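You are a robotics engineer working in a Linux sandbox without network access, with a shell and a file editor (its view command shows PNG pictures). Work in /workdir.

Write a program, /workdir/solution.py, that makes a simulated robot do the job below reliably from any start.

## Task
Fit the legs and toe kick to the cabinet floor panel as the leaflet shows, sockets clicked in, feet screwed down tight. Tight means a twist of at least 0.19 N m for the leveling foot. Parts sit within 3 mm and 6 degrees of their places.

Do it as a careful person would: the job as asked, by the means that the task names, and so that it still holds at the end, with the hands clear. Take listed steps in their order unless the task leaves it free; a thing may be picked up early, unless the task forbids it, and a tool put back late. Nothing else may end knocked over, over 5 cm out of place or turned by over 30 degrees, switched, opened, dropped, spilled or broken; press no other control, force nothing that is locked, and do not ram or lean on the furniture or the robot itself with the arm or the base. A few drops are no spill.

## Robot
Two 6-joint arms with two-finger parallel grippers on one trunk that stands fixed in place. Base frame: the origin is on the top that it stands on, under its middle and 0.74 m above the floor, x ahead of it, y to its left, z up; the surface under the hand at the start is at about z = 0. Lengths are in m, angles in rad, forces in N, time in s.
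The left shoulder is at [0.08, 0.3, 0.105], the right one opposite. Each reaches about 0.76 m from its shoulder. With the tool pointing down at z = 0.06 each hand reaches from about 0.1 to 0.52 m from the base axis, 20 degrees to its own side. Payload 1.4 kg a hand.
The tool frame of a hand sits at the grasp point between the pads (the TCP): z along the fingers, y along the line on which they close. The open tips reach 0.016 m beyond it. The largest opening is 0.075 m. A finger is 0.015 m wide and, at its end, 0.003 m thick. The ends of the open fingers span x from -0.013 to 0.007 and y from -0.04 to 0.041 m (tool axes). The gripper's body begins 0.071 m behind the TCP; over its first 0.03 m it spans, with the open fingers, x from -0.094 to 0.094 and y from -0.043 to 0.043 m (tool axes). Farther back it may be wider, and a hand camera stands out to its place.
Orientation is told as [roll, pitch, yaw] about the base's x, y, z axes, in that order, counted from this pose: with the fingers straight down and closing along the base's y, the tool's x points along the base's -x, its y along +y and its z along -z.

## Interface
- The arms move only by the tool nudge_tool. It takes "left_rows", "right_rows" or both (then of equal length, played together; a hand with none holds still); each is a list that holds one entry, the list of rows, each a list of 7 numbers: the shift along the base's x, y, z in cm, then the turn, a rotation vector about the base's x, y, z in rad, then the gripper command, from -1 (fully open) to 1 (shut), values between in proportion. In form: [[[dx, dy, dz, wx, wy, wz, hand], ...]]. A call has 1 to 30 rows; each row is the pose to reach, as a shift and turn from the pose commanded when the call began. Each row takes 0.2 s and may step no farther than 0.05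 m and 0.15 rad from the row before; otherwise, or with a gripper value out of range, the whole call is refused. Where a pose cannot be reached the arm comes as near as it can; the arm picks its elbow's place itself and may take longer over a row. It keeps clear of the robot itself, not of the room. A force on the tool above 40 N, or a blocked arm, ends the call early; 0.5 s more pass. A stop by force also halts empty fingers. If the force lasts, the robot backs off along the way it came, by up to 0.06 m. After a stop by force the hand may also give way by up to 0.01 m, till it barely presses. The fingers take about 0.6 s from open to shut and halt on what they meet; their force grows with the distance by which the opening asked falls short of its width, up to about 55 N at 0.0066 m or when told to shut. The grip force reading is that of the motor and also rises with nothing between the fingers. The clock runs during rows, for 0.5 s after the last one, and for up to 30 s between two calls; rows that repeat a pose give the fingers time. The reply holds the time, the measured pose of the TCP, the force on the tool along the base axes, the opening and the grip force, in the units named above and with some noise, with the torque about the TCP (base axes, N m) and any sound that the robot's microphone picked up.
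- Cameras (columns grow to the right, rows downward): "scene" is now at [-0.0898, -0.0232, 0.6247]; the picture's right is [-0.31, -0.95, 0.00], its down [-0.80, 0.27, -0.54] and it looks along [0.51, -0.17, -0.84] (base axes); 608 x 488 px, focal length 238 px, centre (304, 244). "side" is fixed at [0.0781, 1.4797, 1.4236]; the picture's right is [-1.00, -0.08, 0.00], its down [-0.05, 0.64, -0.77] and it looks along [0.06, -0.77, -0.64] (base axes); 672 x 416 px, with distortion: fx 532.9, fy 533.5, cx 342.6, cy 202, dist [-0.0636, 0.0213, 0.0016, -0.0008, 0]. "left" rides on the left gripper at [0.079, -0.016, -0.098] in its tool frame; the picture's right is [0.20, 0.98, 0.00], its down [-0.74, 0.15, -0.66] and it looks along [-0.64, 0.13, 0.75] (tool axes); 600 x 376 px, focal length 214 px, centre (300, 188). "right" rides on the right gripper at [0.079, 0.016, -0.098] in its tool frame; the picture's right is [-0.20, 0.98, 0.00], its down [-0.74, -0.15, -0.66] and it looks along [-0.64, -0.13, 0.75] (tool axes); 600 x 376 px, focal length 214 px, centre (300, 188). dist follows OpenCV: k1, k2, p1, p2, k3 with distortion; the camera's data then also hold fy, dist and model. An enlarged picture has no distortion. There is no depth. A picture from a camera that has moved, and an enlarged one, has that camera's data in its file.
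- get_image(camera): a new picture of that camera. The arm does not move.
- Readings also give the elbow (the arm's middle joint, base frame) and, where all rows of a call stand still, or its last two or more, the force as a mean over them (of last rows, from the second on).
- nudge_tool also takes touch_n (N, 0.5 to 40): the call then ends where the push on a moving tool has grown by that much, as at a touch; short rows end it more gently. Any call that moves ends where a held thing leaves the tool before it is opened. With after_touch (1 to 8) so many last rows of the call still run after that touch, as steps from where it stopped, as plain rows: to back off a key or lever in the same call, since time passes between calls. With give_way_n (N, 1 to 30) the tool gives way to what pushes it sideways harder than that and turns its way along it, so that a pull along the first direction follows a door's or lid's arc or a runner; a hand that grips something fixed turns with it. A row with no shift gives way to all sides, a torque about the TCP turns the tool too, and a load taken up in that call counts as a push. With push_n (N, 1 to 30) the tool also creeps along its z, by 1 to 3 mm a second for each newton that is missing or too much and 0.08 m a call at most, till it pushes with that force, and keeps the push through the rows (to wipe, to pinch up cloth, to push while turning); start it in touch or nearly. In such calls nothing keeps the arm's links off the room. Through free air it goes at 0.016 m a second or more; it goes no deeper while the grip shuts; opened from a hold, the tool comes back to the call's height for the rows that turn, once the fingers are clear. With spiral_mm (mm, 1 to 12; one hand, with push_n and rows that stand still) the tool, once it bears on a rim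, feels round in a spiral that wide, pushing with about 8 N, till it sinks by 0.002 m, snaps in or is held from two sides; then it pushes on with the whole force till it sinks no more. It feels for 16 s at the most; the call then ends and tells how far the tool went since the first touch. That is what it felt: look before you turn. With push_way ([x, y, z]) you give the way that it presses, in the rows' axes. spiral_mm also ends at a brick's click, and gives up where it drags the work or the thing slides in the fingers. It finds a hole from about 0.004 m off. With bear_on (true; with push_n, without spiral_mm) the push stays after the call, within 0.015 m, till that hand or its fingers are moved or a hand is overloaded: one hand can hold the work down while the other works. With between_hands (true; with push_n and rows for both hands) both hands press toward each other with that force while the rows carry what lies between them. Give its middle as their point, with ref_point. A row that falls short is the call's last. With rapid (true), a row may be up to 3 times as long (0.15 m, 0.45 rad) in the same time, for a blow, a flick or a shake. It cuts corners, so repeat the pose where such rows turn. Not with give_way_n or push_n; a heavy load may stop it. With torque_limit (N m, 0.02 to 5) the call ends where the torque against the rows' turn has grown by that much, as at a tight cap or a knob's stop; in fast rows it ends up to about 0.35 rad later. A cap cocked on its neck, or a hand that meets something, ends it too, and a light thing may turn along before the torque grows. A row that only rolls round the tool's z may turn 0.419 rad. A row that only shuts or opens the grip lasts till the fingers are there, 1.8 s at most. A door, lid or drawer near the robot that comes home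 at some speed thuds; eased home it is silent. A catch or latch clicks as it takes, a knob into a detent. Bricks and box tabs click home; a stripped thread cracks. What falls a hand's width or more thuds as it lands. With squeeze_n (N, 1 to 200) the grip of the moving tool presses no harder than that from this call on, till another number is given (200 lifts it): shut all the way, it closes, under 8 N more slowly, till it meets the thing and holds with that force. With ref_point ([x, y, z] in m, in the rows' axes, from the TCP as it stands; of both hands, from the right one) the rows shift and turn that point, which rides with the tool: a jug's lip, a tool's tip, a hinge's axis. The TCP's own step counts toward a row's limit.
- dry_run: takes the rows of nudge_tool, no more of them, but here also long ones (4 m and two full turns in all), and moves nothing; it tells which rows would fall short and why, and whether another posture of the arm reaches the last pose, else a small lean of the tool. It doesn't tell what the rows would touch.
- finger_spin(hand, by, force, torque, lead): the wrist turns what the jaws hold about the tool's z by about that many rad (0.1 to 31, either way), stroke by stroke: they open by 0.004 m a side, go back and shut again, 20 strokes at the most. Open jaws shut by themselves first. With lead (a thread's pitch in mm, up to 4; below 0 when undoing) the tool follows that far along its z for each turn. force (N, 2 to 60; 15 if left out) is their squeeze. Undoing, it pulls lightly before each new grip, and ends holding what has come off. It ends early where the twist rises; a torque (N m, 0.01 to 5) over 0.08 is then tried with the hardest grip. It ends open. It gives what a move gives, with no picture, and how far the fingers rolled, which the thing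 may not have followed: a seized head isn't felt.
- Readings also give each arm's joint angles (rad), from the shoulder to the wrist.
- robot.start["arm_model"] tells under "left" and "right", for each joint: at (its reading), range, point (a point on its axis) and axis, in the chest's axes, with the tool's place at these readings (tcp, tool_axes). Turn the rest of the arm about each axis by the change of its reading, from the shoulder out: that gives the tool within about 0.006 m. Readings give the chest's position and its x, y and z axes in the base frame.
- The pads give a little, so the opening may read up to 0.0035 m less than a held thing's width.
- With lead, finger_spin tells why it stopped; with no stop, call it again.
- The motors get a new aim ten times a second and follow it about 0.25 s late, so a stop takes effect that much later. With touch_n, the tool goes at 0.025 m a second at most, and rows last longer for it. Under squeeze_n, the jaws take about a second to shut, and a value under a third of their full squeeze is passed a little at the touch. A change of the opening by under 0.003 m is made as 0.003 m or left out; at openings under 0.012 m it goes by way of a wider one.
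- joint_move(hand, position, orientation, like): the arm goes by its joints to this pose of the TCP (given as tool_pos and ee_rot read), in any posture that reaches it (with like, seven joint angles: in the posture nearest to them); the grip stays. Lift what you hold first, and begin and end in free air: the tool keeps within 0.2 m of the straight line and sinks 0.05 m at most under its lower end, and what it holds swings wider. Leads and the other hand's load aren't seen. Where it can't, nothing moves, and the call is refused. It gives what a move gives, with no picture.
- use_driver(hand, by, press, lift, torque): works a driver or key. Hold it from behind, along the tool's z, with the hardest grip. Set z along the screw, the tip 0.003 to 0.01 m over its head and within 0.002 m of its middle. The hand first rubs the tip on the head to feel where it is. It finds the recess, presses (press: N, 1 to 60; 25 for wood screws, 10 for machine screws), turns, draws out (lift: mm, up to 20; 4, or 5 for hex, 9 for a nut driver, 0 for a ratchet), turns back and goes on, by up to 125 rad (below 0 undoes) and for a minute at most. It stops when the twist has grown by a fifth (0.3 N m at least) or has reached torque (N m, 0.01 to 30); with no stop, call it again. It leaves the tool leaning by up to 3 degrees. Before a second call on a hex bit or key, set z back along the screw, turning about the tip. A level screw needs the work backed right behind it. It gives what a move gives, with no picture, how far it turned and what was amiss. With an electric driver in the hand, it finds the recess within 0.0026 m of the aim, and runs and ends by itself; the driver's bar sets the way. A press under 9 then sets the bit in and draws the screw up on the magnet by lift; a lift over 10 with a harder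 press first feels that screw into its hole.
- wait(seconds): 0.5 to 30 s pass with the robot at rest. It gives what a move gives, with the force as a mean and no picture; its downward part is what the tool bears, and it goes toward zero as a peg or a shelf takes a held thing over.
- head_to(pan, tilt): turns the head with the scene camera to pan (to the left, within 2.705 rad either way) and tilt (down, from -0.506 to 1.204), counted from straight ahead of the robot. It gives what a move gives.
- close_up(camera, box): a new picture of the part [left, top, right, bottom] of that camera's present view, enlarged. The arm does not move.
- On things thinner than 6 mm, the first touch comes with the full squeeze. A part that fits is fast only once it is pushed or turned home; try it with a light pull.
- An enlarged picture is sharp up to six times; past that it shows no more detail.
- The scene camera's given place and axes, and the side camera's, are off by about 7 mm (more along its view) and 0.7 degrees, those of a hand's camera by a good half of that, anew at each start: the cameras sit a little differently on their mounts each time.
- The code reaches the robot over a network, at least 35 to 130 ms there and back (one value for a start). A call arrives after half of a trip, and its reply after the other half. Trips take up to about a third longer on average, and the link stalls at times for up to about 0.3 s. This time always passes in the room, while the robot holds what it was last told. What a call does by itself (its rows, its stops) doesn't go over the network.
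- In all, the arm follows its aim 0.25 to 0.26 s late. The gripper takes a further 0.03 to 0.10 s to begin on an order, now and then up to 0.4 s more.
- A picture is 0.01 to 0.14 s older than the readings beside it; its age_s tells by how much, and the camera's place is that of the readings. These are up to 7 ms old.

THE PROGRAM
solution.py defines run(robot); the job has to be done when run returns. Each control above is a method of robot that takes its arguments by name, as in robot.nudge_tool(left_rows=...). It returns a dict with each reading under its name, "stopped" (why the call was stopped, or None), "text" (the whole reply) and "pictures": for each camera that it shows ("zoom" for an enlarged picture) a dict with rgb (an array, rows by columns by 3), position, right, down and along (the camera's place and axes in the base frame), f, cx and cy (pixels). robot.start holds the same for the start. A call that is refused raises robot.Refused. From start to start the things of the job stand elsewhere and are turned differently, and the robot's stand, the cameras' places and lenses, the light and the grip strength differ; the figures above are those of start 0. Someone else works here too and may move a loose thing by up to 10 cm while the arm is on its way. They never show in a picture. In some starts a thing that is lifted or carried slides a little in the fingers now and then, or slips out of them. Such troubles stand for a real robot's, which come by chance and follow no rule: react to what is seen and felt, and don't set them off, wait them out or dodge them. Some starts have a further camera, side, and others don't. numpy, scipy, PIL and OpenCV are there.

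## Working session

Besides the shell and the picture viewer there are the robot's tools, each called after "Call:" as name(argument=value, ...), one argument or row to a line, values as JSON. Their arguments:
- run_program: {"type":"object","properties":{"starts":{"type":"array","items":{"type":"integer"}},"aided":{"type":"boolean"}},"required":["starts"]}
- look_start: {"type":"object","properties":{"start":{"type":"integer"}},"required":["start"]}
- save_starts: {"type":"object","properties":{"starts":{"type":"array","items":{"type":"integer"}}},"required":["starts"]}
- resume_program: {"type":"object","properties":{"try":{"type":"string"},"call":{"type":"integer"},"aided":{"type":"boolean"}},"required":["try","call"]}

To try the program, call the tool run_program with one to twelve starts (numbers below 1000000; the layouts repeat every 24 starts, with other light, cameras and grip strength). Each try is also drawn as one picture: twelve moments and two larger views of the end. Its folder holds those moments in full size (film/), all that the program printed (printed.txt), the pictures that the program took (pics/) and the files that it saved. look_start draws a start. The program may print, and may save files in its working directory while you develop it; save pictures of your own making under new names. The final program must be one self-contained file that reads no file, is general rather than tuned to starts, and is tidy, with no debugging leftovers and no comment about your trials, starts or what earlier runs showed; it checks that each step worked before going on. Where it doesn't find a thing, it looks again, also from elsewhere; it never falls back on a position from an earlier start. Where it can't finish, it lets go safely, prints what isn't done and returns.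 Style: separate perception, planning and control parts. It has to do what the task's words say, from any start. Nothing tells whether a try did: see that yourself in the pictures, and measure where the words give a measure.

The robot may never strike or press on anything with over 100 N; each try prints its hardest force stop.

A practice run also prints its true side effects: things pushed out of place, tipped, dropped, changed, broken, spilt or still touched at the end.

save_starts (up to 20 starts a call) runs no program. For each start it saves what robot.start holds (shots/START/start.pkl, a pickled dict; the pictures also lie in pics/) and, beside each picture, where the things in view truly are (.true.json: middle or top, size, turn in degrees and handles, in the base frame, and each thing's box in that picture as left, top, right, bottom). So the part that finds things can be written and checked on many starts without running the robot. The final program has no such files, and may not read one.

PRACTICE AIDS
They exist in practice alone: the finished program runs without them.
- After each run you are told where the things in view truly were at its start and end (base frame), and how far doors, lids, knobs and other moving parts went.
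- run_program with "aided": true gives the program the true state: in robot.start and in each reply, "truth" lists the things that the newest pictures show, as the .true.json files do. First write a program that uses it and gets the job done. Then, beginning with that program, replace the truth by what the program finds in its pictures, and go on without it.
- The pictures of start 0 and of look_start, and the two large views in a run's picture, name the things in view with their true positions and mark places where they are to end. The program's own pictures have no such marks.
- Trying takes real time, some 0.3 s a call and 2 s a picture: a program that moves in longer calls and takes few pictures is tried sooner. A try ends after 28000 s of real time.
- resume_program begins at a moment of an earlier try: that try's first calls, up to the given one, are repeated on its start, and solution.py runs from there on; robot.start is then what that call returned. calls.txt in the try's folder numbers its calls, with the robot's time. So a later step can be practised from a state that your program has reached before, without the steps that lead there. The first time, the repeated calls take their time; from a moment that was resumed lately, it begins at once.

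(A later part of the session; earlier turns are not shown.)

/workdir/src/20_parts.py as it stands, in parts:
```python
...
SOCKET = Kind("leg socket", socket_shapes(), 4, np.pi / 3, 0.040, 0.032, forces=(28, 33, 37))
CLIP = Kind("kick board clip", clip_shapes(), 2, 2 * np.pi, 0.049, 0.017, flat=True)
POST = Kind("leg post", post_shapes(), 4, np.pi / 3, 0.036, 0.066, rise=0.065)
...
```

```bash
cd /workdir; for s in 1011 1091 1043 1055; do echo == $s; awk '/DROP/{f=1} f' runs/083_start$s/out.txt | grep -E "DROP|TIP|AFTER|top |SETBACK the|FOUND kick|FORGET" | sed -E "s/'name': 'kick board clip', //; s/'size': \[[^]]*\], //; s/'foot_top_z.*//; s/kick board //; s/ [0-9]+s\]/]/" | cut -c1-120; done
```

```text
== 1011
[74] DROP [0.38 0.22 0.06] {'centre': [0.394, 0.243, 0.022], 'yaw': -2.0, 'tilt': 90, 
[76]     FOUND clip q 0.70 n 112 s 0.2 d 0.26 [412 256  24] True err [31.9 -2.4  0.1] yaw -88.8 tilt 90/90.1
[76] top [0.49 0.52 0.74 0.41]
[76] TIP left [0.41 0.23 0.02] [-0.   -0.04  0.02] 2.38134576613074
[80] top [0.75 0.4  0.55 0.56]
[87] AFTER {'centre': [0.392, 0.213, 0.015], 'yaw': 81.0, 'tilt': 0, 
[102] DROP [ 0.3  -0.12  0.07] {'centre': [0.299, -0.091, 0.04], 'yaw': -38.0, 'tilt': 90, 
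[104]     FOUND clip q 0.59 n 75 s 1.5 d 0.33 [300 -75  42] True err [ 3.  -4.4  0.1] yaw 89.8 tilt 90/89.9
[104] top [0.48 0.35 0.43 0.63]
[104] TIP right [ 0.29 -0.09  0.04] [-0.03 -0.03  0.02] 4.733227744540309
[109] top [0.5  0.76 0.54 0.52]
[116] AFTER {'centre': [0.274, -0.131, 0.033], 'yaw': -111.0, 'tilt': 0, 
[129] DROP [ 0.32 -0.24  0.07] {'centre': [0.283, -0.257, 0.056], 'yaw': 90.0, 'tilt': 90, 
[181]     FOUND clip q 0.47 n 73 s 0.4 d 0.24 [ 283 -254   42] True err [ 14.9  17.2 -16. ] yaw -88.6 tilt 90/89.9
[181] top [0.24 0.26 0.24 0.24]
[181] TIP right [ 0.28 -0.25  0.04] [-0.04 -0.    0.02] 2.987134434592095
[185] SETBACK the clip is not where it was 
[187]     FOUND clip q 0.52 n 111 s 2.1 d 0.32 [ 298 -263   44] True err [27.8 -1.1  4. ] yaw 2.2 tilt 90/17.6
[190] SETBACK the clip is not where it was 
== 1091
[55] DROP [0.22 0.02 0.07] {'centre': [0.241, 0.053, 0.04], 'yaw': -13.0, 'tilt': 90, 
[58]     FOUND clip q 0.67 n 76 s 0.6 d 0.35 [257  54  42] True err [ 22.3 -19.1   0.1] yaw 77.5 tilt 90/90.0
[58] top [0.51 0.58 0.64 0.51]
[58] TIP left [0.26 0.05 0.04] [0.02 0.04 0.02] 4.823128194584086
[62] top [0.41 0.58 0.8  0.47]
[62] AFTER {'centre': [0.241, 0.053, 0.04], 'yaw': -13.0, 'tilt': 90, 
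[62] TIP left [0.25 0.03 0.04] [-0.01 -0.04  0.02] 3.9637784080423457
[66] top [0.78 0.41 0.47 0.56]
[73] SETBACK the clip is not where it was 
[75]     FOUND clip q 0.64 n 105 s 0.9 d 0.32 [249  26  42] True err [ 0.1 -2.   0. ] yaw 87.2 tilt 90/90.0
[75] top [0.71 0.62 0.5  0.55]
[75] TIP left [0.25 0.03 0.04] [-0.02 -0.04  0.02] 4.070597693326391
[79] top [0.77 0.44 0.44 0.56]
[86] AFTER {'centre': [0.224, 0.009, 0.033], 'yaw': 52.0, 'tilt': 0, 
[101] DROP [0.3  0.08 0.07] {'centre': [0.303, 0.116, 0.04], 'yaw': 9.0, 'tilt': 90, 
[105]     FOUND clip q 0.54 n 74 s 3.7 d 0.34 [318 123  43] True err [29.8 -7.6  0.2] yaw 84.4 tilt 90/90.0
[105] top [0.5  0.48 0.68 0.45]
[105] TIP left [0.32 0.1  0.04] [ 0.01 -0.04  0.02] 4.256175443213126
[109] top [0.78 0.36 0.44 0.52]
[116] SETBACK the clip is not where it was 
[122]     FOUND clip q 0.59 n 48 s 1.0 d 0.44 [341 107  25] True err [ 20.8  10.2 -17.8] yaw -89.5 tilt 90/89.9
[122] top [0.36 0.35 0.41 0.38]
[122] TIP left [0.34 0.11 0.02] [-0.   -0.04  0.02] 5.408916981457734
[128] SETBACK the clip is not where it was 
[137]     FOUND clip q 0.49 n 58 s 1.8 d 0.41 [330 120  25] True err [ 11.5  25.2 -17.7] yaw 83.7 tilt 90/89.9
[137] top [0.46 0.23 0.28 0.36]
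[137] TIP left [0.33 0.12 0.02] [-0.01 -0.04  0.02] 5.202079654274424
[143] SETBACK the clip is not where it was 
[148]     FOUND clip q 0.64 n 59 s 0.8 d 0.37 [324 116  25] True err [  3.3  19.2 -17.7] yaw -88.2 tilt 90/90.0
[148] top [0.56 0.65 0.58 0.49]
[148] TIP left [0.32 0.12 0.02] [-0.   -0.04  0.02] 5.9906576956678625
[154] SETBACK the clip is not where it was 
[159]     FOUND clip q 0.56 n 73 s 3.8 d 0.35 [321  93  42] True err [-0.2 -3.4  0.1] yaw -89.1 tilt 90/90.0
[159] top [0.58 0.37 0.42 0.42]
[159] TIP left [0.32 0.09 0.04] [-0.   -0.04  0.02] 5.116520515431725
[165] top [0.79 0.37 0.44 0.58]
[172] SETBACK the clip is not where it was 
== 1043
[51] DROP [0.26 0.02 0.07] {'centre': [0.275, 0.052, 0.04], 'yaw': -20.0, 'tilt': 90, 
[53]     FOUND clip q 0.59 n 110 s 1.4 d 0.34 [288  28  42] True err [ 5.6 -5.3  0. ] yaw 88.3 tilt 90/90.0
[53] top [0.66 0.38 0.33 0.53]
[53] TIP left [0.29 0.03 0.04] [-0.02 -0.04  0.02] 4.185028812311198
[57] top [0.77 0.37 0.43 0.55]
[64] SETBACK the clip is not where it was 
[68]     FOUND clip q 0.64 n 72 s 0.5 d 0.36 [287  25  42] True err [ 5.3 -4.8  0. ] yaw 87.3 tilt 90/90.0
[68] top [0.58 0.35 0.34 0.43]
[68] TIP right [0.29 0.03 0.04] [-0.02 -0.04  0.02] 4.59504798567232
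[72] top [0.78 0.48 0.5  0.54]
[79] AFTER {'centre': [0.256, 0.012, 0.033], 'yaw': 51.0, 'tilt': 0, 
[95] DROP [0.36 0.1  0.07] {'centre': [0.359, 0.138, 0.04], 'yaw': 11.0, 'tilt': 90, 
[137]     FOUND clip q 0.63 n 68 s 0.5 d 0.45 [410 126  25] True err [ 33.7  -0.4 -17.8] yaw -87.7 tilt 90/90.0
[137] top [0.5  0.45 0.46 0.36]
[137] TIP left [0.41 0.13 0.02] [ 0.01 -0.04  0.02] 6.408787606853985
[141] SETBACK the clip is not where it was 
[150]     FOUND clip q 0.52 n 70 s 2.5 d 0.45 [401 153  25] True err [ 59.1   2.7 -17.8] yaw -89.5 tilt 90/90.0
[150] top [0.32 0.43 0.44 0.38]
[150] TIP left [0.4  0.15 0.02] [-0.01  0.04  0.02] 7.199067927977188
[156] SETBACK the clip is not where it was 
[163]     FOUND clip q 0.60 n 70 s 1.3 d 0.41 [415 108  25] True err [ 40.2 -17.3 -17.8] yaw 86.4 tilt 90/90.0
[163] top [0.61 0.4  0.44 0.49]
[163] TIP left [0.41 0.11 0.02] [ 0.01 -0.04  0.02] 6.860353216226076
[167] SETBACK the clip is not where it was 
[173]     FOUND clip q 0.53 n 69 s 1.1 d 0.39 [399 152  25] True err [ 56.5   1.9 -17.8] yaw -89.5 tilt 90/90.0
[173] top [0.28 0.41 0.54 0.35]
[173] TIP left [0.4  0.13 0.02] [ 0.01 -0.04  0.02] 6.937323810351307
[179] SETBACK the clip is not where it was 
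[183]     FOUND clip q 0.54 n 77 s 0.3 d 0.35 [271  -5  18] True err [ 29.1 -17.2   0. ] yaw 39.0 tilt 0/0.0
== 1055
[56] DROP [0.38 0.14 0.06] {'centre': [0.378, 0.17, 0.022], 'yaw': 3.0, 'tilt': 90, 
[58]     FOUND clip q 0.59 n 112 s 2.3 d 0.33 [395 177  24] True err [31.7 -7.4  0. ] yaw -89.4 tilt 90/90.2
[58] top [0.43 0.51 0.65 0.39]
[58] TIP left [0.4  0.15 0.02] [ 0.   -0.04  0.02] 2.416073752859438
[62] top [0.78 0.42 0.48 0.52]
[69] AFTER {'centre': [0.374, 0.119, 0.015], 'yaw': 78.0, 'tilt': 0, 
[84] DROP [0.44 0.18 0.06] {'centre': [0.437, 0.215, 0.022], 'yaw': -4.0, 'tilt': 90, 
[88]     FOUND clip q 0.68 n 112 s 2.9 d 0.29 [424 201  25] True err [-25.3   1.9   0.2] yaw 89.4 tilt 90/90.1
[88] top [0.47 0.72 0.53 0.4 ]
[88] TIP left [0.42 0.2  0.02] [-0.   -0.04  0.02] 2.868537713158932
[92] top [0.5  0.8  0.57 0.55]
[99] AFTER {'centre': [0.435, 0.182, 0.015], 'yaw': -85.0, 'tilt': 0, 
[113] DROP [0.36 0.24 0.06] {'centre': [0.374, 0.27, 0.022], 'yaw': 1.0, 'tilt': 90, 
[121]     FOUND clip q 0.62 n 112 s 0.4 d 0.30 [390 255  24] True err [2.4 0.  0.1] yaw 88.7 tilt 90/90.1
[121] top [0.64 0.4  0.33 0.53]
[121] TIP left [0.39 0.25 0.02] [ 0.   -0.04  0.02] 2.386915061998682
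[125] top [0.73 0.37 0.46 0.53]
[132] AFTER {'centre': [0.372, 0.235, 0.015], 'yaw': 78.0, 'tilt': 0, 
```

```bash
cd /workdir && ls && cat build.sh && wc -l src/*.py && diff -r src src_bak_12 | head -400
```

```text
build.sh
dev
mont.py
pics
runs
shots
show.sh
solution.py
solution_final_059.py
solution_final_080.py
src
src_bak_0
src_bak_1
src_bak_10
src_bak_11
src_bak_12
src_bak_2
src_bak_3
src_bak_4
src_bak_5
src_bak_6
src_bak_7
src_bak_8
src_bak_9
start0
tab.py
#!/bin/bash
# ./build.sh [final]
cd /workdir
if [ "$1" = final ]; then cat src/*.py | grep -v '#DEV' > solution.py; else cat src/*.py dev/hooks.py $1 > solution.py; fi
python -c "import ast;ast.parse(open('solution.py').read())" && wc -l solution.py
   225 src/10_geometry.py
   175 src/20_parts.py
    79 src/30_kinematics.py
   290 src/40_vision.py
   215 src/50_filter.py
   401 src/55_scene.py
   188 src/60_planning.py
   244 src/65_grips.py
   178 src/70_control.py
   186 src/75_joints.py
   491 src/80_job.py
  2672 total
diff -r src/20_parts.py src_bak_12/20_parts.py
13d12
< RING_RADIUS, RING_HEIGHT = 0.0245, 0.022
41c40
<     steps, rims = [(RING_RADIUS, 0, RING_HEIGHT)], [(RING_RADIUS, 0), (RING_RADIUS, RING_HEIGHT), (0.0206, RING_HEIGHT)]
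---
>     steps, rims = [(0.0245, 0, 0.022)], [(0.0245, 0), (0.0245, 0.022), (0.0206, 0.022)]
diff -r src/40_vision.py src_bak_12/40_vision.py
225c225
<         least = 0.68 * np.median(self.picture.orange_at(apply(frame, ring(0.0225, RING_HEIGHT))))
---
>         least = 0.68 * np.median(self.picture.orange_at(apply(frame, ring(0.0225, 0.022))))
diff -r src/50_filter.py src_bak_12/50_filter.py
199,202d198
<     def on_edge(self):
<         return lean(self.frame) > 60 * DEG
< 
<     @property
diff -r src/55_scene.py src_bak_12/55_scene.py
11d10
< ON_EDGE = pose(rot(90 * DEG * X), (0, RING_HEIGHT / 2, RING_RADIUS)) @ spin(np.array([-9.5, 189.5]) * DEG)
189,190d187
<         if thing.on_edge:
<             return self.find_rest(thing)
200,213d196
<     def find_rest(self, clip):
<         """A clip on its edge rests in one of four ways, which only its slot tells apart."""
<         under, axis = apply(clip.frame, RING_HEIGHT / 2 * Z)[0] - RING_RADIUS * Z, clip.frame[:3, 2]
<         frames = shift(*under) @ spin(np.arctan2(axis[0], -axis[1]) + ENDS)[:, None] @ ON_EDGE
<         fit, spread = self.fit(CLIP.shape, clip), variances([1 * MM] * 3, [2.5 * DEG] * 3)
<         matches = [fit.best(inverse(self.camera) @ frame, spread) for frame in frames.reshape(-1, 4, 4)]
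<         qualities = np.array([match.quality if match else 0 for match in matches])
<         note("top", qualities)  #DEV
<         best, rival = np.argsort(-qualities)[:2]
<         clip.spin_known = qualities[best] > max(0.5, qualities[rival] + 0.07)
<         if clip.spin_known:
<             clip.put(None, frames.reshape(-1, 4, 4)[best], lying(1.5 * MM, 3 * DEG))
<             self.accept(clip, matches[best])
< 
326,327c309,310
<     def fallen_guesses(self, thing, cells):
<         """Near where it fell, a part that was dropped may lean on something, and a clip may stand on its edge."""
---
>     def leaning_guesses(self, thing, cells):
>         """A part that was dropped may lean on something near where it fell."""
332,341c315,318
<         ways, guesses = [(LEANING, near, variances([7 * MM] * 3, 9 * DEG, 9 * DEG, 0.5 * DEG))], []
<         if thing.kind is CLIP:
<             on_floor = [cell + self.scene.floor(cell, CLIP) * Z for cell in near]
<             ways.append((spin(np.arange(0, 360, 15) * DEG) @ ON_EDGE[0], on_floor, lying(5 * MM, 8 * DEG)))
<         for rests, centres, spread in ways:
<             frames = scan_patches(self.fit(thing.kind.probe), self.camera, rests, centres, CELL)
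<             guesses += [(frame, spread) for frame in frames
<                         if all(length(frame[:2, 3] - place) > 0.045 for place in fellows)
<                         and self.colour_fits(thing.kind, inverse(self.camera) @ frame)][:6]
<         return guesses
---
>         frames = scan_patches(self.fit(thing.kind.probe), self.camera, LEANING, near, CELL)
>         frames = [frame for frame in frames if all(length(frame[:2, 3] - place) > 0.045 for place in fellows)
>                   and self.colour_fits(thing.kind, inverse(self.camera) @ frame)]
>         return [(frame, variances([7 * MM] * 3, 9 * DEG, 9 * DEG, 0.5 * DEG)) for frame in frames[:6]]
346c323
<             for frame, spread in self.standing_guesses(blank.kind, cells) + self.fallen_guesses(blank, cells):
---
>             for frame, spread in self.standing_guesses(blank.kind, cells) + self.leaning_guesses(blank, cells):
diff -r src/65_grips.py src_bak_12/65_grips.py
152c152
<     """Shut fingers come down to this pose at a clip, and go along the run; the clip goes this share of the way."""
---
>     """Shut fingers reach into a clip's ring with this grip, and slide it along the run to where it has more room."""
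156,158c156,158
<     def __init__(self, hand, thing, tool, run, cost, share=1.0):
<         self.hand, self.thing, self.run, self.cost, self.share = hand, thing, run, cost, share
<         self.seen_at, self.tools, self.pushes = thing.frame[:3, 3], [tool, shift(*run) @ tool], [0, 0]
---
>     def __init__(self, hand, thing, grip, run, cost):
>         self.hand, self.thing, self.grip, self.run, self.cost = hand, thing, grip, run, cost
>         self.tools, self.pushes = [thing.frame @ grip, shift(*run) @ thing.frame @ grip], [0, 0]
161,162c161
< def best_stroke(scene, hand, clip, point, run):
<     """The tool's pose with which shut fingertips best come down to the point and go along the run, and its cost."""
---
> def plan_drag(scene, clip):
164,172c163,164
<     tools = (shift(*point) @ spin(np.arange(0, 360, 20) * DEG)[:, None] @ tips).reshape(-1, 4, 4)
<     costs = 3 * (1 - abs(tools[:, 2, 2])) / 0.06 + scene.random.uniform(0, scene.whim, len(tools))
<     for at, touched in ((0 * run, [] if clip.on_edge else [clip]), (run, [clip])):
<         costs += pose_costs(Space(scene, hand, Drag.OPENING, but=touched, alone=True), shift(*at) @ tools, CLIP.rise)
<     return tools[costs.argmin()], costs.min()
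< 
< 
< def plan_slide(scene, clip):
<     """A drag that reaches into a clip's ring and slides it to where it has more room."""
---
>     inside = shift(*apply(clip.frame, 0.011 * Z)[0])
>     tools = (inside @ spin(np.arange(0, 360, 20) * DEG)[:, None] @ tips).reshape(-1, 4, 4)
178,179c170,173
<             tool, cost = best_stroke(scene, hand, clip, apply(clip.frame, RING_HEIGHT / 2 * Z)[0], run)
<             options.append(Drag(hand, clip, tool, run, cost + 10 * np.sum(np.maximum(0, 1 - gaps[:, -1] / 0.06) ** 2)))
---
>             space = Space(scene, hand, Drag.OPENING, but=[clip], alone=True)
>             costs = sum(pose_costs(space, shift(*at) @ tools, CLIP.rise) for at in (0 * run, run))
>             costs += 3 * (1 - abs(tools[:, 2, 2])) / 0.06 + 10 * np.sum(np.maximum(0, 1 - gaps[:, -1] / 0.06) ** 2)
>             options.append(Drag(hand, clip, inverse(clip.frame) @ tools[costs.argmin()], run, costs.min()))
183,189d176
< def plan_tipping(scene, clip):
<     """A drag that tips a clip from its edge onto its underside.  It rises, so that the pads' friction helps."""
<     point, run = apply(clip.frame, (RING_HEIGHT + 0.018) * Z)[0] + 2 * MM * Z, 0.021 * Z - 0.042 * clip.frame[:3, 2]
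<     strokes = {hand: best_stroke(scene, hand, clip, point, run) for hand in HANDS}
<     return cheapest(Drag(hand, clip, tool, run, cost, RING_RADIUS / 0.042) for hand, (tool, cost) in strokes.items())
< 
< 
193c180
<     return thing.on_edge or min(costs) > (7 if lean(thing.frame) < 10 * DEG else 4) + scene.whim + scene.drags ** 2
---
>     return min(costs) > (7 if lean(thing.frame) < 10 * DEG else 4) + scene.whim + scene.drags ** 2
199c186
<         drag = cheapest((plan_tipping if thing.on_edge else plan_slide)(scene, thing) for thing in things)
---
>         drag = cheapest(plan_drag(scene, thing) for thing in things)
diff -r src/80_job.py src_bak_12/80_job.py
307,311c307
<         if clip.on_edge and not clip.spin_known:
<             raise Setback("the picture doesn't tell which side of the clip is its top")
<         if clip.on_edge and clip.frame[:3, 2] @ plan.run > 0:  # from close by it faces the other way
<             return
<         tool = shift(*clip.frame[:3, 3] - plan.seen_at) @ plan.tools[0]
---
>         tool = pose(plan.tools[0][:3, :3], (clip.frame @ plan.grip)[:3, 3])
315c311
<         slid = shift(*plan.share * plan.run) @ clip.frame
---
>         slid = shift(*plan.run) @ clip.frame
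```

```bash
cd /workdir && cp solution_final_080.py solution.py && cat src/55_scene.py
```

```text
# ======================================================================================
# Perception: the scene, and what one picture tells about it
# ======================================================================================

CELL = 0.04
CELLS = np.array(list(itertools.product(np.arange(-0.1, 0.66, CELL), np.arange(-0.7, 0.71, CELL), [0.0])))
FIT_FLOOR = variances([0.15 * MM] * 3, [0.12 * DEG] * 3)
LEANING = [shift(z=height) @ pose(rot(20 * DEG * axis)) for height in (0.01, 0.025, 0.04) for axis in ring(1.0, 0, 8)]
ON_EDGE = pose(rot(90 * DEG * X), (0, RING_HEIGHT / 2, RING_RADIUS)) @ spin(np.array([-9.5, 189.5]) * DEG)


def lying(sideways, turn):
    """The spread of a pose that rests on a level surface."""
    return variances(sideways, sideways, 0.3 * MM, 0.2 * DEG, 0.2 * DEG, turn)


class Scene:
    def __init__(self, start):
        self.estimate = Filter()
        self.arms = {hand: ArmModel(hand, start, self.estimate) for hand in HANDS}
        self.things = [Thing(kind, self.estimate) for kind in KINDS for _ in range(kind.count)]
        self.panel, self.board, self.leaflet = self.things[:3]
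        self.calibrated, self.empty_stands, self.hunches, self.glimpses = False, [], [], {}
        self.footholds = [arm.chain.base for arm in self.arms.values()]
        self.viewpoints, self.refusals = ({hand: [] for hand in HANDS} for _ in range(2))
        self.random, self.whim, self.drags = np.random.default_rng(0), 0.0, 0
        self.site = shift(x=0.27)  # till the panel is found, the arms keep to the room round a place straight ahead

    def all(self, kind):
        return [thing for thing in self.things if thing.kind is kind]

    def known(self):
        return [thing for thing in self.things if thing.known]

    def missing(self):
        return [thing for thing in self.things if thing.pose.value is None]

    def blank(self, kind):
        return next((thing for thing in self.missing() if thing.kind is kind), None)

    def loose(self, kind):
        return [thing for thing in self.all(kind) if thing.known and not thing.fitted]

    def likely_cells(self):
        """What is missing most likely lies where it was last seen, where there was a hunch, or near its fellows."""
        kinds = {thing.kind for thing in self.missing()}
        leads = [(thing.last_seen, 0.11, 10) for thing in self.missing() if thing.last_seen is not None]
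        leads += [(place, 0.04, 10) for kind, place, _ in self.hunches if kind in kinds and self.is_vacant(place, kind)]
        leads += [(thing.frame[:3, 3], 0.18, 4) for kind in kinds for thing in self.loose(kind)]
        bumps = [weight * np.exp(-(length(CELLS - place) / width) ** 2) for place, width, weight in leads]
        return 1 + np.max(bumps + [np.zeros(len(CELLS))], axis=0)

    def floor(self, point, kind):
        """The height at which a part of this kind rests there."""
        if self.panel.known and PANEL.shape.distance(apply(inverse(self.panel.frame), point))[0] < 1 * MM:
            return PANEL_TOP
        return FIXTURE_FLOOR if kind in STANDS else 0.0

    def is_table(self, points):
        """Which points surely lie on the table: those between the places where something has stood."""
        sides = ConvexHull(self.footholds).equations
        return np.all(points[:, :2] @ sides[:, :2].T + sides[:, 2] < 0, axis=1)

    def bodies(self, but=()):
        """The shape and pose of everything on the table that is known."""
        stands = [(STANDS[thing.kind], thing.frame) for thing in self.known() if thing.in_stand] + self.empty_stands
        return [(thing.shape, thing.frame) for thing in self.known() if thing not in but] + stands

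    def blockers(self, arm, camera, but=None):
        """What may stand in a hand camera's sight: shapes, their poses in the camera's frame, and margins."""
        view, hands = inverse(camera), [(arm, inverse(arm.mount.value))]
        if self.board.held and self.board.parent is not arm:
            hands.append((self.board.parent, view @ self.board.parent.frame))
        fingers = [(FINGERS[side], tool @ shift(y=side * owner.opening / 2), 1.5 * MM)
                   for owner, tool in hands for side in FINGERS]
        margins = {PANEL.shape: -0.5 * MM, STANDS[POST]: -6 * MM, STANDS[BOARD]: -4 * MM}
        bodies = [(shape, view @ frame, margins.get(shape, 1 * MM)) for shape, frame in self.bodies([but])]
        return [(PALM, tool, 2 * MM) for _, tool in hands] + fingers + bodies

    def cells_in_sight(self, arm, camera, picture):
        """For each cell of the table, how much of a part on it would show, if it is near and steeply seen."""
        near = (length(CELLS - camera[:3, 3]) < 0.5) & (length(CELLS[:, :2] - camera[:2, 3]) < 1.7 * camera[2, 3])
        points = (CELLS[near, None] + np.vstack([ring(0.025, 0.02, 4), 0.04 * Z])).reshape(-1, 3)
        share = np.zeros(len(CELLS))
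        shown = EdgeFit(picture, None, self.blockers(arm, camera)).unblocked(apply(inverse(camera), points))
        share[near] = shown.reshape(-1, 5).mean(axis=1)
        return share

    def is_free(self, point, room, kind):
        """Whether there is this much room round a point, but for the stands that this kind of part may be in."""
        bodies = [(shape, frame) for shape, frame in self.bodies() if shape is not STANDS.get(kind)]
        return all(shape.distance(apply(inverse(frame), point))[0] > room for shape, frame in bodies)

    def is_vacant(self, place, kind):
        """Whether a small part can stand there, as far as is known."""
        return self.is_free(place + 0.028 * Z, 0.011, kind)


class View:
    """One picture from a hand's camera."""

    def __init__(self, scene, hand, data):
        self.scene, self.arm = scene, scene.arms[hand]
        self.picture = Picture.of(data, self.arm.colour_gains)
        self.arm.read(self.arm.chain.backward(camera_pose(data) @ inverse(self.arm.read_mount)))

    @property
    def camera(self):
        return self.arm.frame @ self.arm.mount.value

    def fit(self, shape, thing=None, picture=None):
        return EdgeFit(picture or self.picture, shape, self.scene.blockers(self.arm, self.camera, thing))

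    def predict(self, thing):
        return self.arm.camera().inverse() @ thing.belief()

    def prior(self, thing):
        belief = self.predict(thing)
        return belief.frame, self.scene.estimate.spread_of(belief)

    def accept(self, thing, match):
        """Takes a match into the filter; a distant or poor one counts for less."""
        thing.misses, thing.sightings = 0, thing.sightings + 1
        doubt = 20 if thing.kind is LEAFLET else 1 if match.quality > 0.5 else 4
        doubt *= max(1, length(match.frame[:3, 3]) / 0.22)
        self.scene.estimate.correct(lambda: self.predict(thing), match, doubt ** 2 * FIT_FLOOR)

    def calibrate_mount(self):
        """The fingers show in every picture, and so tell how the camera sits on the hand."""
        eye = self.arm.read_mount[:3, 3]

        def predict():
            return self.arm.mount.belief().inverse() @ Belief(shift(*eye))

        fit = EdgeFit(self.picture, finger_edges(self.arm.opening, eye))
        match = fit.best(predict().frame, self.scene.estimate.spread_of(predict()))
        note("mount", self.arm.hand, match and match.quality)  #DEV
        if match and match.quality > 0.45:
            self.scene.estimate.correct(predict, match, variances([0.5 * MM] * 3, [0.2 * DEG] * 3))

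    def balance_colours(self):
        """The fingers are grey, and so tell the camera's colour cast."""
        colours = self.picture.colours_at(apply(inverse(self.arm.mount.value), finger_patches(self.arm.opening))) + 1
        gains = FINGER_TINT / np.median(colours / colours[:, 1:2], axis=0)
        self.arm.colour_gains *= gains / gains.mean()

    def track(self, thing, leeway=1.0):
        """Refits a known thing, which may have moved by so many times its leeway.

        Returns whether it was seen, or None if the picture can't tell.
        """
        frame, spread = self.prior(thing)
        fit, small = self.fit(thing.shape, thing), thing.shape.radius < 0.1
        size = self.picture.focal * thing.shape.radius / length(apply(frame, thing.shape.middle)[0])
        shown = len(fit.edges(frame, most=10 ** 4))
        share = shown / max(1, len(thing.shape.edges_from(inverse(frame)[:3, 3])))
        if size < 15 or shown < 25 or share < (0.4 if small else 0.1):
            return None
        match = fit.best(frame, spread)
        seen = bool(match and match.quality > (0.36 if small else 0.5) and match.surprise < 30)
        if leeway and (not seen or match.quality < 0.6):
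            slope, extra = self.predict(thing).slope[:, thing.pose.span], leeway ** 2 * thing.leeway()
            other = fit.best(frame, spread + slope @ extra @ slope.T)
            to_beat = max(0.48 if small else 0.58, match.quality + 0.09 if seen else 0)
            if other and other.count > (80 if thing.kind is PANEL else 45) and other.quality > to_beat:
                note("   MOVED", thing.kind.name, match and round(match.quality, 2), 1e3 * difference(self.camera @ other.frame, thing.frame))  #DEV
                thing.loosen(extra)
                if thing.kind is PANEL:  # either it has moved, or the arm is not where it was reckoned to be
                    self.arm.doubt((length(other.frame[:3, 3] - frame[:3, 3]) / 0.014) ** 2)
                match, seen = other, True
        note_fit("track", self, thing, match, seen)  #DEV
        if seen:
            self.accept(thing, match)
        elif share > (0.7 if small else 0.3) and size > 22:
            thing.misses += 1
        return seen

    def track_all(self, subject=None):
        """Refits the panel, the small parts and the subject, from near to far.  Other fitted parts stay put."""
        eye = self.camera[:3, 3]
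        things = [thing for thing in self.scene.known() if thing is subject or thing.kind not in (LEAFLET, BOARD)]
        things.sort(key=lambda thing: (thing.kind is not PANEL, length(thing.frame[:3, 3] - eye)))
        return {thing: self.track(thing, leeway=float(thing is subject or not thing.fitted)) for thing in things}

    def find_spin(self, thing):
        """Finds how a part is turned about its own axis, once its place is known."""
        if thing.on_edge:
            return self.find_rest(thing)
        frame, fit = self.predict(thing).frame, self.fit(thing.kind.shape, thing)
        turn = fit.slot_spin(frame) if thing.kind is CLIP else fit.best_spin(frame, thing.kind.period)
        note("spin", thing.kind.name, turn and round(turn / DEG), getattr(fit, "scores", ""))  #DEV
        if turn is not None and (abs(turn) > 7 * DEG or not thing.spin_known):
            thing.pose.value, thing.spin_known = thing.pose.value @ spin(turn), True
            axis = np.r_[0, 0, 0, thing.pose.value[:3, 2]]
            thing.loosen(np.outer(axis, axis) * (5 * DEG) ** 2)
            self.track(thing)

    def find_rest(self, clip):
        """A clip on its edge rests in one of four ways, which only its slot tells apart."""
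        under, axis = apply(clip.frame, RING_HEIGHT / 2 * Z)[0] - RING_RADIUS * Z, clip.frame[:3, 2]
        frames = shift(*under) @ spin(np.arctan2(axis[0], -axis[1]) + ENDS)[:, None] @ ON_EDGE
        fit, spread = self.fit(CLIP.shape, clip), variances([1 * MM] * 3, [2.5 * DEG] * 3)
        matches = [fit.best(inverse(self.camera) @ frame, spread) for frame in frames.reshape(-1, 4, 4)]
        qualities = np.array([match.quality if match else 0 for match in matches])
        note("top", qualities)  #DEV
        best, rival = np.argsort(-qualities)[:2]
        clip.spin_known = qualities[best] > max(0.5, qualities[rival] + 0.07)
        if clip.spin_known:
            clip.put(None, frames.reshape(-1, 4, 4)[best], lying(1.5 * MM, 3 * DEG))
            self.accept(clip, matches[best])

    def find_end(self, board):
        """Its long edges fit wherever the board is along them, so this goes by its end.  Returns whether that shows."""
        fit = self.fit(board.shape, board)
        slide = fit.best_slide(self.predict(board).frame)
        note("   end", slide and round(slide / MM, 2), getattr(fit, "scores", ""))  #DEV
        if slide is not None and abs(slide) > 1.5 * MM:
            board.pose.value = board.pose.value @ shift(y=slide)
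            board.loosen_lengthwise(2 * MM)
            self.track(board)
        return slide is not None

    def try_pose(self, thing, frame, spread, parent=None):
        thing.put(parent, frame, spread)
        match = self.fit(thing.shape, thing).best(*self.prior(thing))
        thing.put(None, None, 0 * spread)
        return match

    def adopt(self, thing, frame, spread, match, parent=None):
        thing.put(parent, frame, spread)
        thing.in_stand = thing.kind in STANDS and abs(frame[2, 3] - FIXTURE_FLOOR) < 2 * MM
        self.accept(thing, match)
        self.scene.footholds.append(thing.frame[:2, 3])
        note_fit("FOUND", self, thing, match, True)  #DEV
        if thing.kind is CLIP:
            self.find_spin(thing)

    def find_panel(self):
        panel, blue, spread = self.scene.panel, self.picture.blue_only(), lying(0.02, 6 * DEG)
        tries = []
        for frame in scan_label(blue, self.camera):
            panel.put(None, frame, spread)
            guess, prior = self.prior(panel)
            rough = self.fit(PANEL.probe, panel, blue).best(guess, prior)
            if rough and rough.quality > 0.3:
                narrowed = np.linalg.inv(np.linalg.inv(prior) + 0.05 * rough.information)
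                match = self.fit(PANEL.shape, panel).best(rough.frame, narrowed)
                tries += [(match, frame)] if match else []
                note_fit("try", self, panel, match, None)  #DEV
            panel.put(None, None, 0 * spread)
        match, frame = max(tries, key=lambda item: item[0].quality, default=(None, None))
        if match and match.quality > 0.55 and match.count > 150:
            self.adopt(panel, frame, spread, match)

    def is_paper(self, match):
        """Whether a mostly colourless sheet shows where the leaflet was matched."""
        across, up = np.meshgrid(np.linspace(-0.19, 0.19, 14), np.linspace(0.06, 0.9, 10))
        points = apply(match.frame, np.outer(across, Y) + np.outer(up, SHEET_RISE))
        points = points[self.fit(LEAFLET.shape).unblocked(points)]
        if len(points) < 20:
            return False
        colours = self.picture.colours_at(points)
        return np.mean(np.ptp(colours, axis=1) < 0.3 * (colours.max(axis=1) + 10)) > 0.65

    def bears_out(self, kind, match, within):
        """Notes a match as a hunch, and returns whether a picture from elsewhere gave the same one."""
        place, eye = (self.camera @ match.frame)[:3, 3], self.camera[:3, 3]
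        self.scene.hunches.append((kind, place, eye))
        return any(kind is sort and length(place - there) < within and length(eye - seen_from) > 0.05
                   for sort, there, seen_from in self.scene.hunches)

    def find_long(self, thing, rails, least_count, least_quality):
        """Looks for a big thing along the picture's straight lines.

        Unless one of its ends shows, that is only a glimpse.  Other edges may mimic it, so it is mostly seen twice.
        """
        def inside(point):
            return 0 < point[0] < 0.7 and abs(point[1]) < 0.7 and self.scene.is_free(point, 0.01, thing.kind)

        def plausible(frame):
            faces_robot = thing.kind is BOARD or frame[:2, 0] @ frame[:2, 3] > 0.6 * length(frame[:2, 3])
            spine = thing.shape.middle * (1, 0, 0.2) + np.outer(np.linspace(-0.17, 0.17, 7), Y)
            return faces_robot and all(self.scene.is_free(point, 0.005, thing.kind) for point in apply(frame, spine))

        def convinces(match):
            good = match and match.count >= least_count and match.quality > least_quality
            return good and length(match.frame[:3, 3]) < 0.5 and (thing.kind is BOARD or self.is_paper(match))

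        fit, tries = self.fit(thing.shape), []
        for frame in itertools.islice(filter(plausible, scan_lines(fit, self.camera, rails, inside)[:40]), 6):
            spread = variances(0.015, 0.015, 0.5 * MM, 0.3 * DEG, 0.3 * DEG, 2.5 * DEG)
            spread[3:, 3:] += np.outer(frame[:3, 1], frame[:3, 1]) * (0.1 * lean(frame)) ** 2
            match = self.try_pose(thing, frame, spread)
            note_fit("try", self, thing, match, None, frame)  #DEV
            if convinces(match):
                self.scene.glimpses[thing] = self.camera @ match.frame
                ends = fit.end_edges(match.frame)
                if len(ends) >= 12 and self.picture.agreement(match.frame[None], ends, 1.0).mean() > 0.55:
                    tries.append((match, frame, spread))
        match, frame, spread = max(tries, key=lambda item: item[0].quality, default=(None, None, None))
        clear = match and thing.kind is BOARD and match.quality > 0.75 and length(match.frame[:3, 3]) < 0.45
        if match and self.bears_out(thing.kind, match, 0.025) or clear:
            self.adopt(thing, frame, spread, match)

    def colour_fits(self, kind, frame):
        """Clips are orange, feet are grey, and sockets and posts are black."""
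        radius, height = {SOCKET: (0.018, SOCKET_HEIGHT), CLIP: (0.0225, 0.022), POST: (0.012, POST_SHOULDER),
                          FOOT: (0.015, FOOT_HEIGHT)}[kind]
        red, green, _ = colour = np.median(self.picture.colours_at(apply(frame, ring(radius, height, 16))), axis=0)
        around = np.median(self.picture.colours_at(apply(frame, ring(0.05, 0, 24))), axis=0)
        orange, darkness = (red - green) / (red + green + 10), colour.mean() / (around.mean() + 1)
        self.colour = np.round([orange, darkness, (red - colour[2]) / (red + colour[2] + 10)], 2)  #DEV
        if kind is CLIP:
            return orange > 0.17
        return orange < 0.17 and (darkness > 0.55 if kind is FOOT else darkness < 1.5)

    def standing_guesses(self, kind, cells):
        centres = [cell + self.scene.floor(cell, kind) * Z for cell in cells]
        frames = scan_patches(self.fit(kind.probe), self.camera, [pose()], centres, CELL)
        frames = [shift(*frame[:2, 3], self.scene.floor(frame[:3, 3] * (1, 1, 0), kind)) for frame in frames]
        frames = [frame for frame in frames if self.scene.is_vacant(frame[:3, 3], kind)]
        return [(frame, lying(6 * MM, 0.5 * DEG)) for frame in apart(frames, 0.012)[:8]]

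    def fallen_guesses(self, thing, cells):
        """Near where it fell, a part that was dropped may lean on something, and a clip may stand on its edge."""
        if thing.dropped_at is None:
            return []
        fellows = [other.frame[:2, 3] for other in self.scene.known() if other.kind is thing.kind]
        near = cells[length(cells[:, :2] - thing.dropped_at) < 0.13]
        ways, guesses = [(LEANING, near, variances([7 * MM] * 3, 9 * DEG, 9 * DEG, 0.5 * DEG))], []
        if thing.kind is CLIP:
            on_floor = [cell + self.scene.floor(cell, CLIP) * Z for cell in near]
            ways.append((spin(np.arange(0, 360, 15) * DEG) @ ON_EDGE[0], on_floor, lying(5 * MM, 8 * DEG)))
        for rests, centres, spread in ways:
            frames = scan_patches(self.fit(thing.kind.probe), self.camera, rests, centres, CELL)
            guesses += [(frame, spread) for frame in frames
                        if all(length(frame[:2, 3] - place) > 0.045 for place in fellows)
                        and self.colour_fits(thing.kind, inverse(self.camera) @ frame)][:6]
        return guesses

    def find_small(self, cells):
        tries = []
        for blank in filter(None, map(self.scene.blank, (SOCKET, CLIP, POST, FOOT))):
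            for frame, spread in self.standing_guesses(blank.kind, cells) + self.fallen_guesses(blank, cells):
                match = self.try_pose(blank, frame, spread)
                if match and match.count > 44 and match.quality > 0.43 and self.colour_fits(blank.kind, match.frame):
                    tries.append((match.quality - 0.06 * (lean(frame) > 0), match, frame, spread, blank.kind))
                note_fit("try", self, blank, match, (getattr(self, "colour", None), round(lean(frame) / DEG)), frame)  #DEV
        for merit, match, frame, spread, kind in sorted(tries, key=lambda item: -item[0]):
            blank = self.scene.blank(kind)
            if blank is None or not self.scene.is_vacant((self.camera @ match.frame)[:3, 3], kind):
                continue
            clear = merit > 0.53 and match.count > 50 and length(match.frame[:3, 3]) < 0.43
            if self.bears_out(kind, match, 8 * MM) or clear:
                self.adopt(blank, frame, spread, match)

    def find_in_seat(self, kind, place):
        """A part that was dropped may have fallen into this place on the panel."""
        thing, panel = self.scene.blank(kind), self.scene.panel
        if thing is None or thing.last_seen is None or not panel.known:
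            return
        lengthwise = (10 if kind is BOARD else 1.5) * MM
        spread = variances(1.5 * MM, lengthwise, 4 * MM, 1.5 * DEG, 3 * DEG, 0.5 * DEG)
        match = self.try_pose(thing, place, spread, panel)
        note_fit("seat", self, thing, match, None)  #DEV
        if match and match.count > 50 and match.quality > 0.58 and length(match.frame[:3, 3]) < 0.43:
            if kind is BOARD or self.colour_fits(kind, match.frame):
                self.adopt(thing, place, spread, match, panel)

    def find_missing(self):
        """Looks for all that is not known yet, and returns which cells were searched."""
        scene = self.scene
        if not scene.panel.known:
            self.find_panel()
        in_sight = scene.cells_in_sight(self.arm, self.camera, self.picture)
        if not scene.calibrated:
            return in_sight > 0.9
        if not scene.board.known:
            tilts = [0.0] if scene.board.last_seen is None else [0.0, BOARD_PLAY, -BOARD_PLAY]
            self.find_long(scene.board, [board_rail(tilt) for tilt in tilts], 130, 0.62)
        if scene.panel.known and not scene.leaflet.known:
            self.find_long(scene.leaflet, [(pose(), 0.002)], 70, 0.68)
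        self.find_small(CELLS[in_sight > 0.3])
        return scene.cells_in_sight(self.arm, self.camera, self.picture) > 0.9


def board_rail(tilt):
    """The board in its stands, tipped so far and with an upper edge over the y axis; and that edge's height."""
    rest = pose(rot(tilt * Y), (FIXTURE_FLOOR + abs(np.sin(tilt)) * BOARD_THICKNESS / 2) * Z)
    edge = apply(rest, BOARD_HEIGHT * Z - BOARD_THICKNESS / 2 * X)[0]
    return shift(-edge[0]) @ rest, edge[2]


def apart(frames, distance):
    kept = []
    for frame in frames:
        if all(length(frame[:3, 3] - other[:3, 3]) > distance for other in kept):
            kept.append(frame)
    return kept
```

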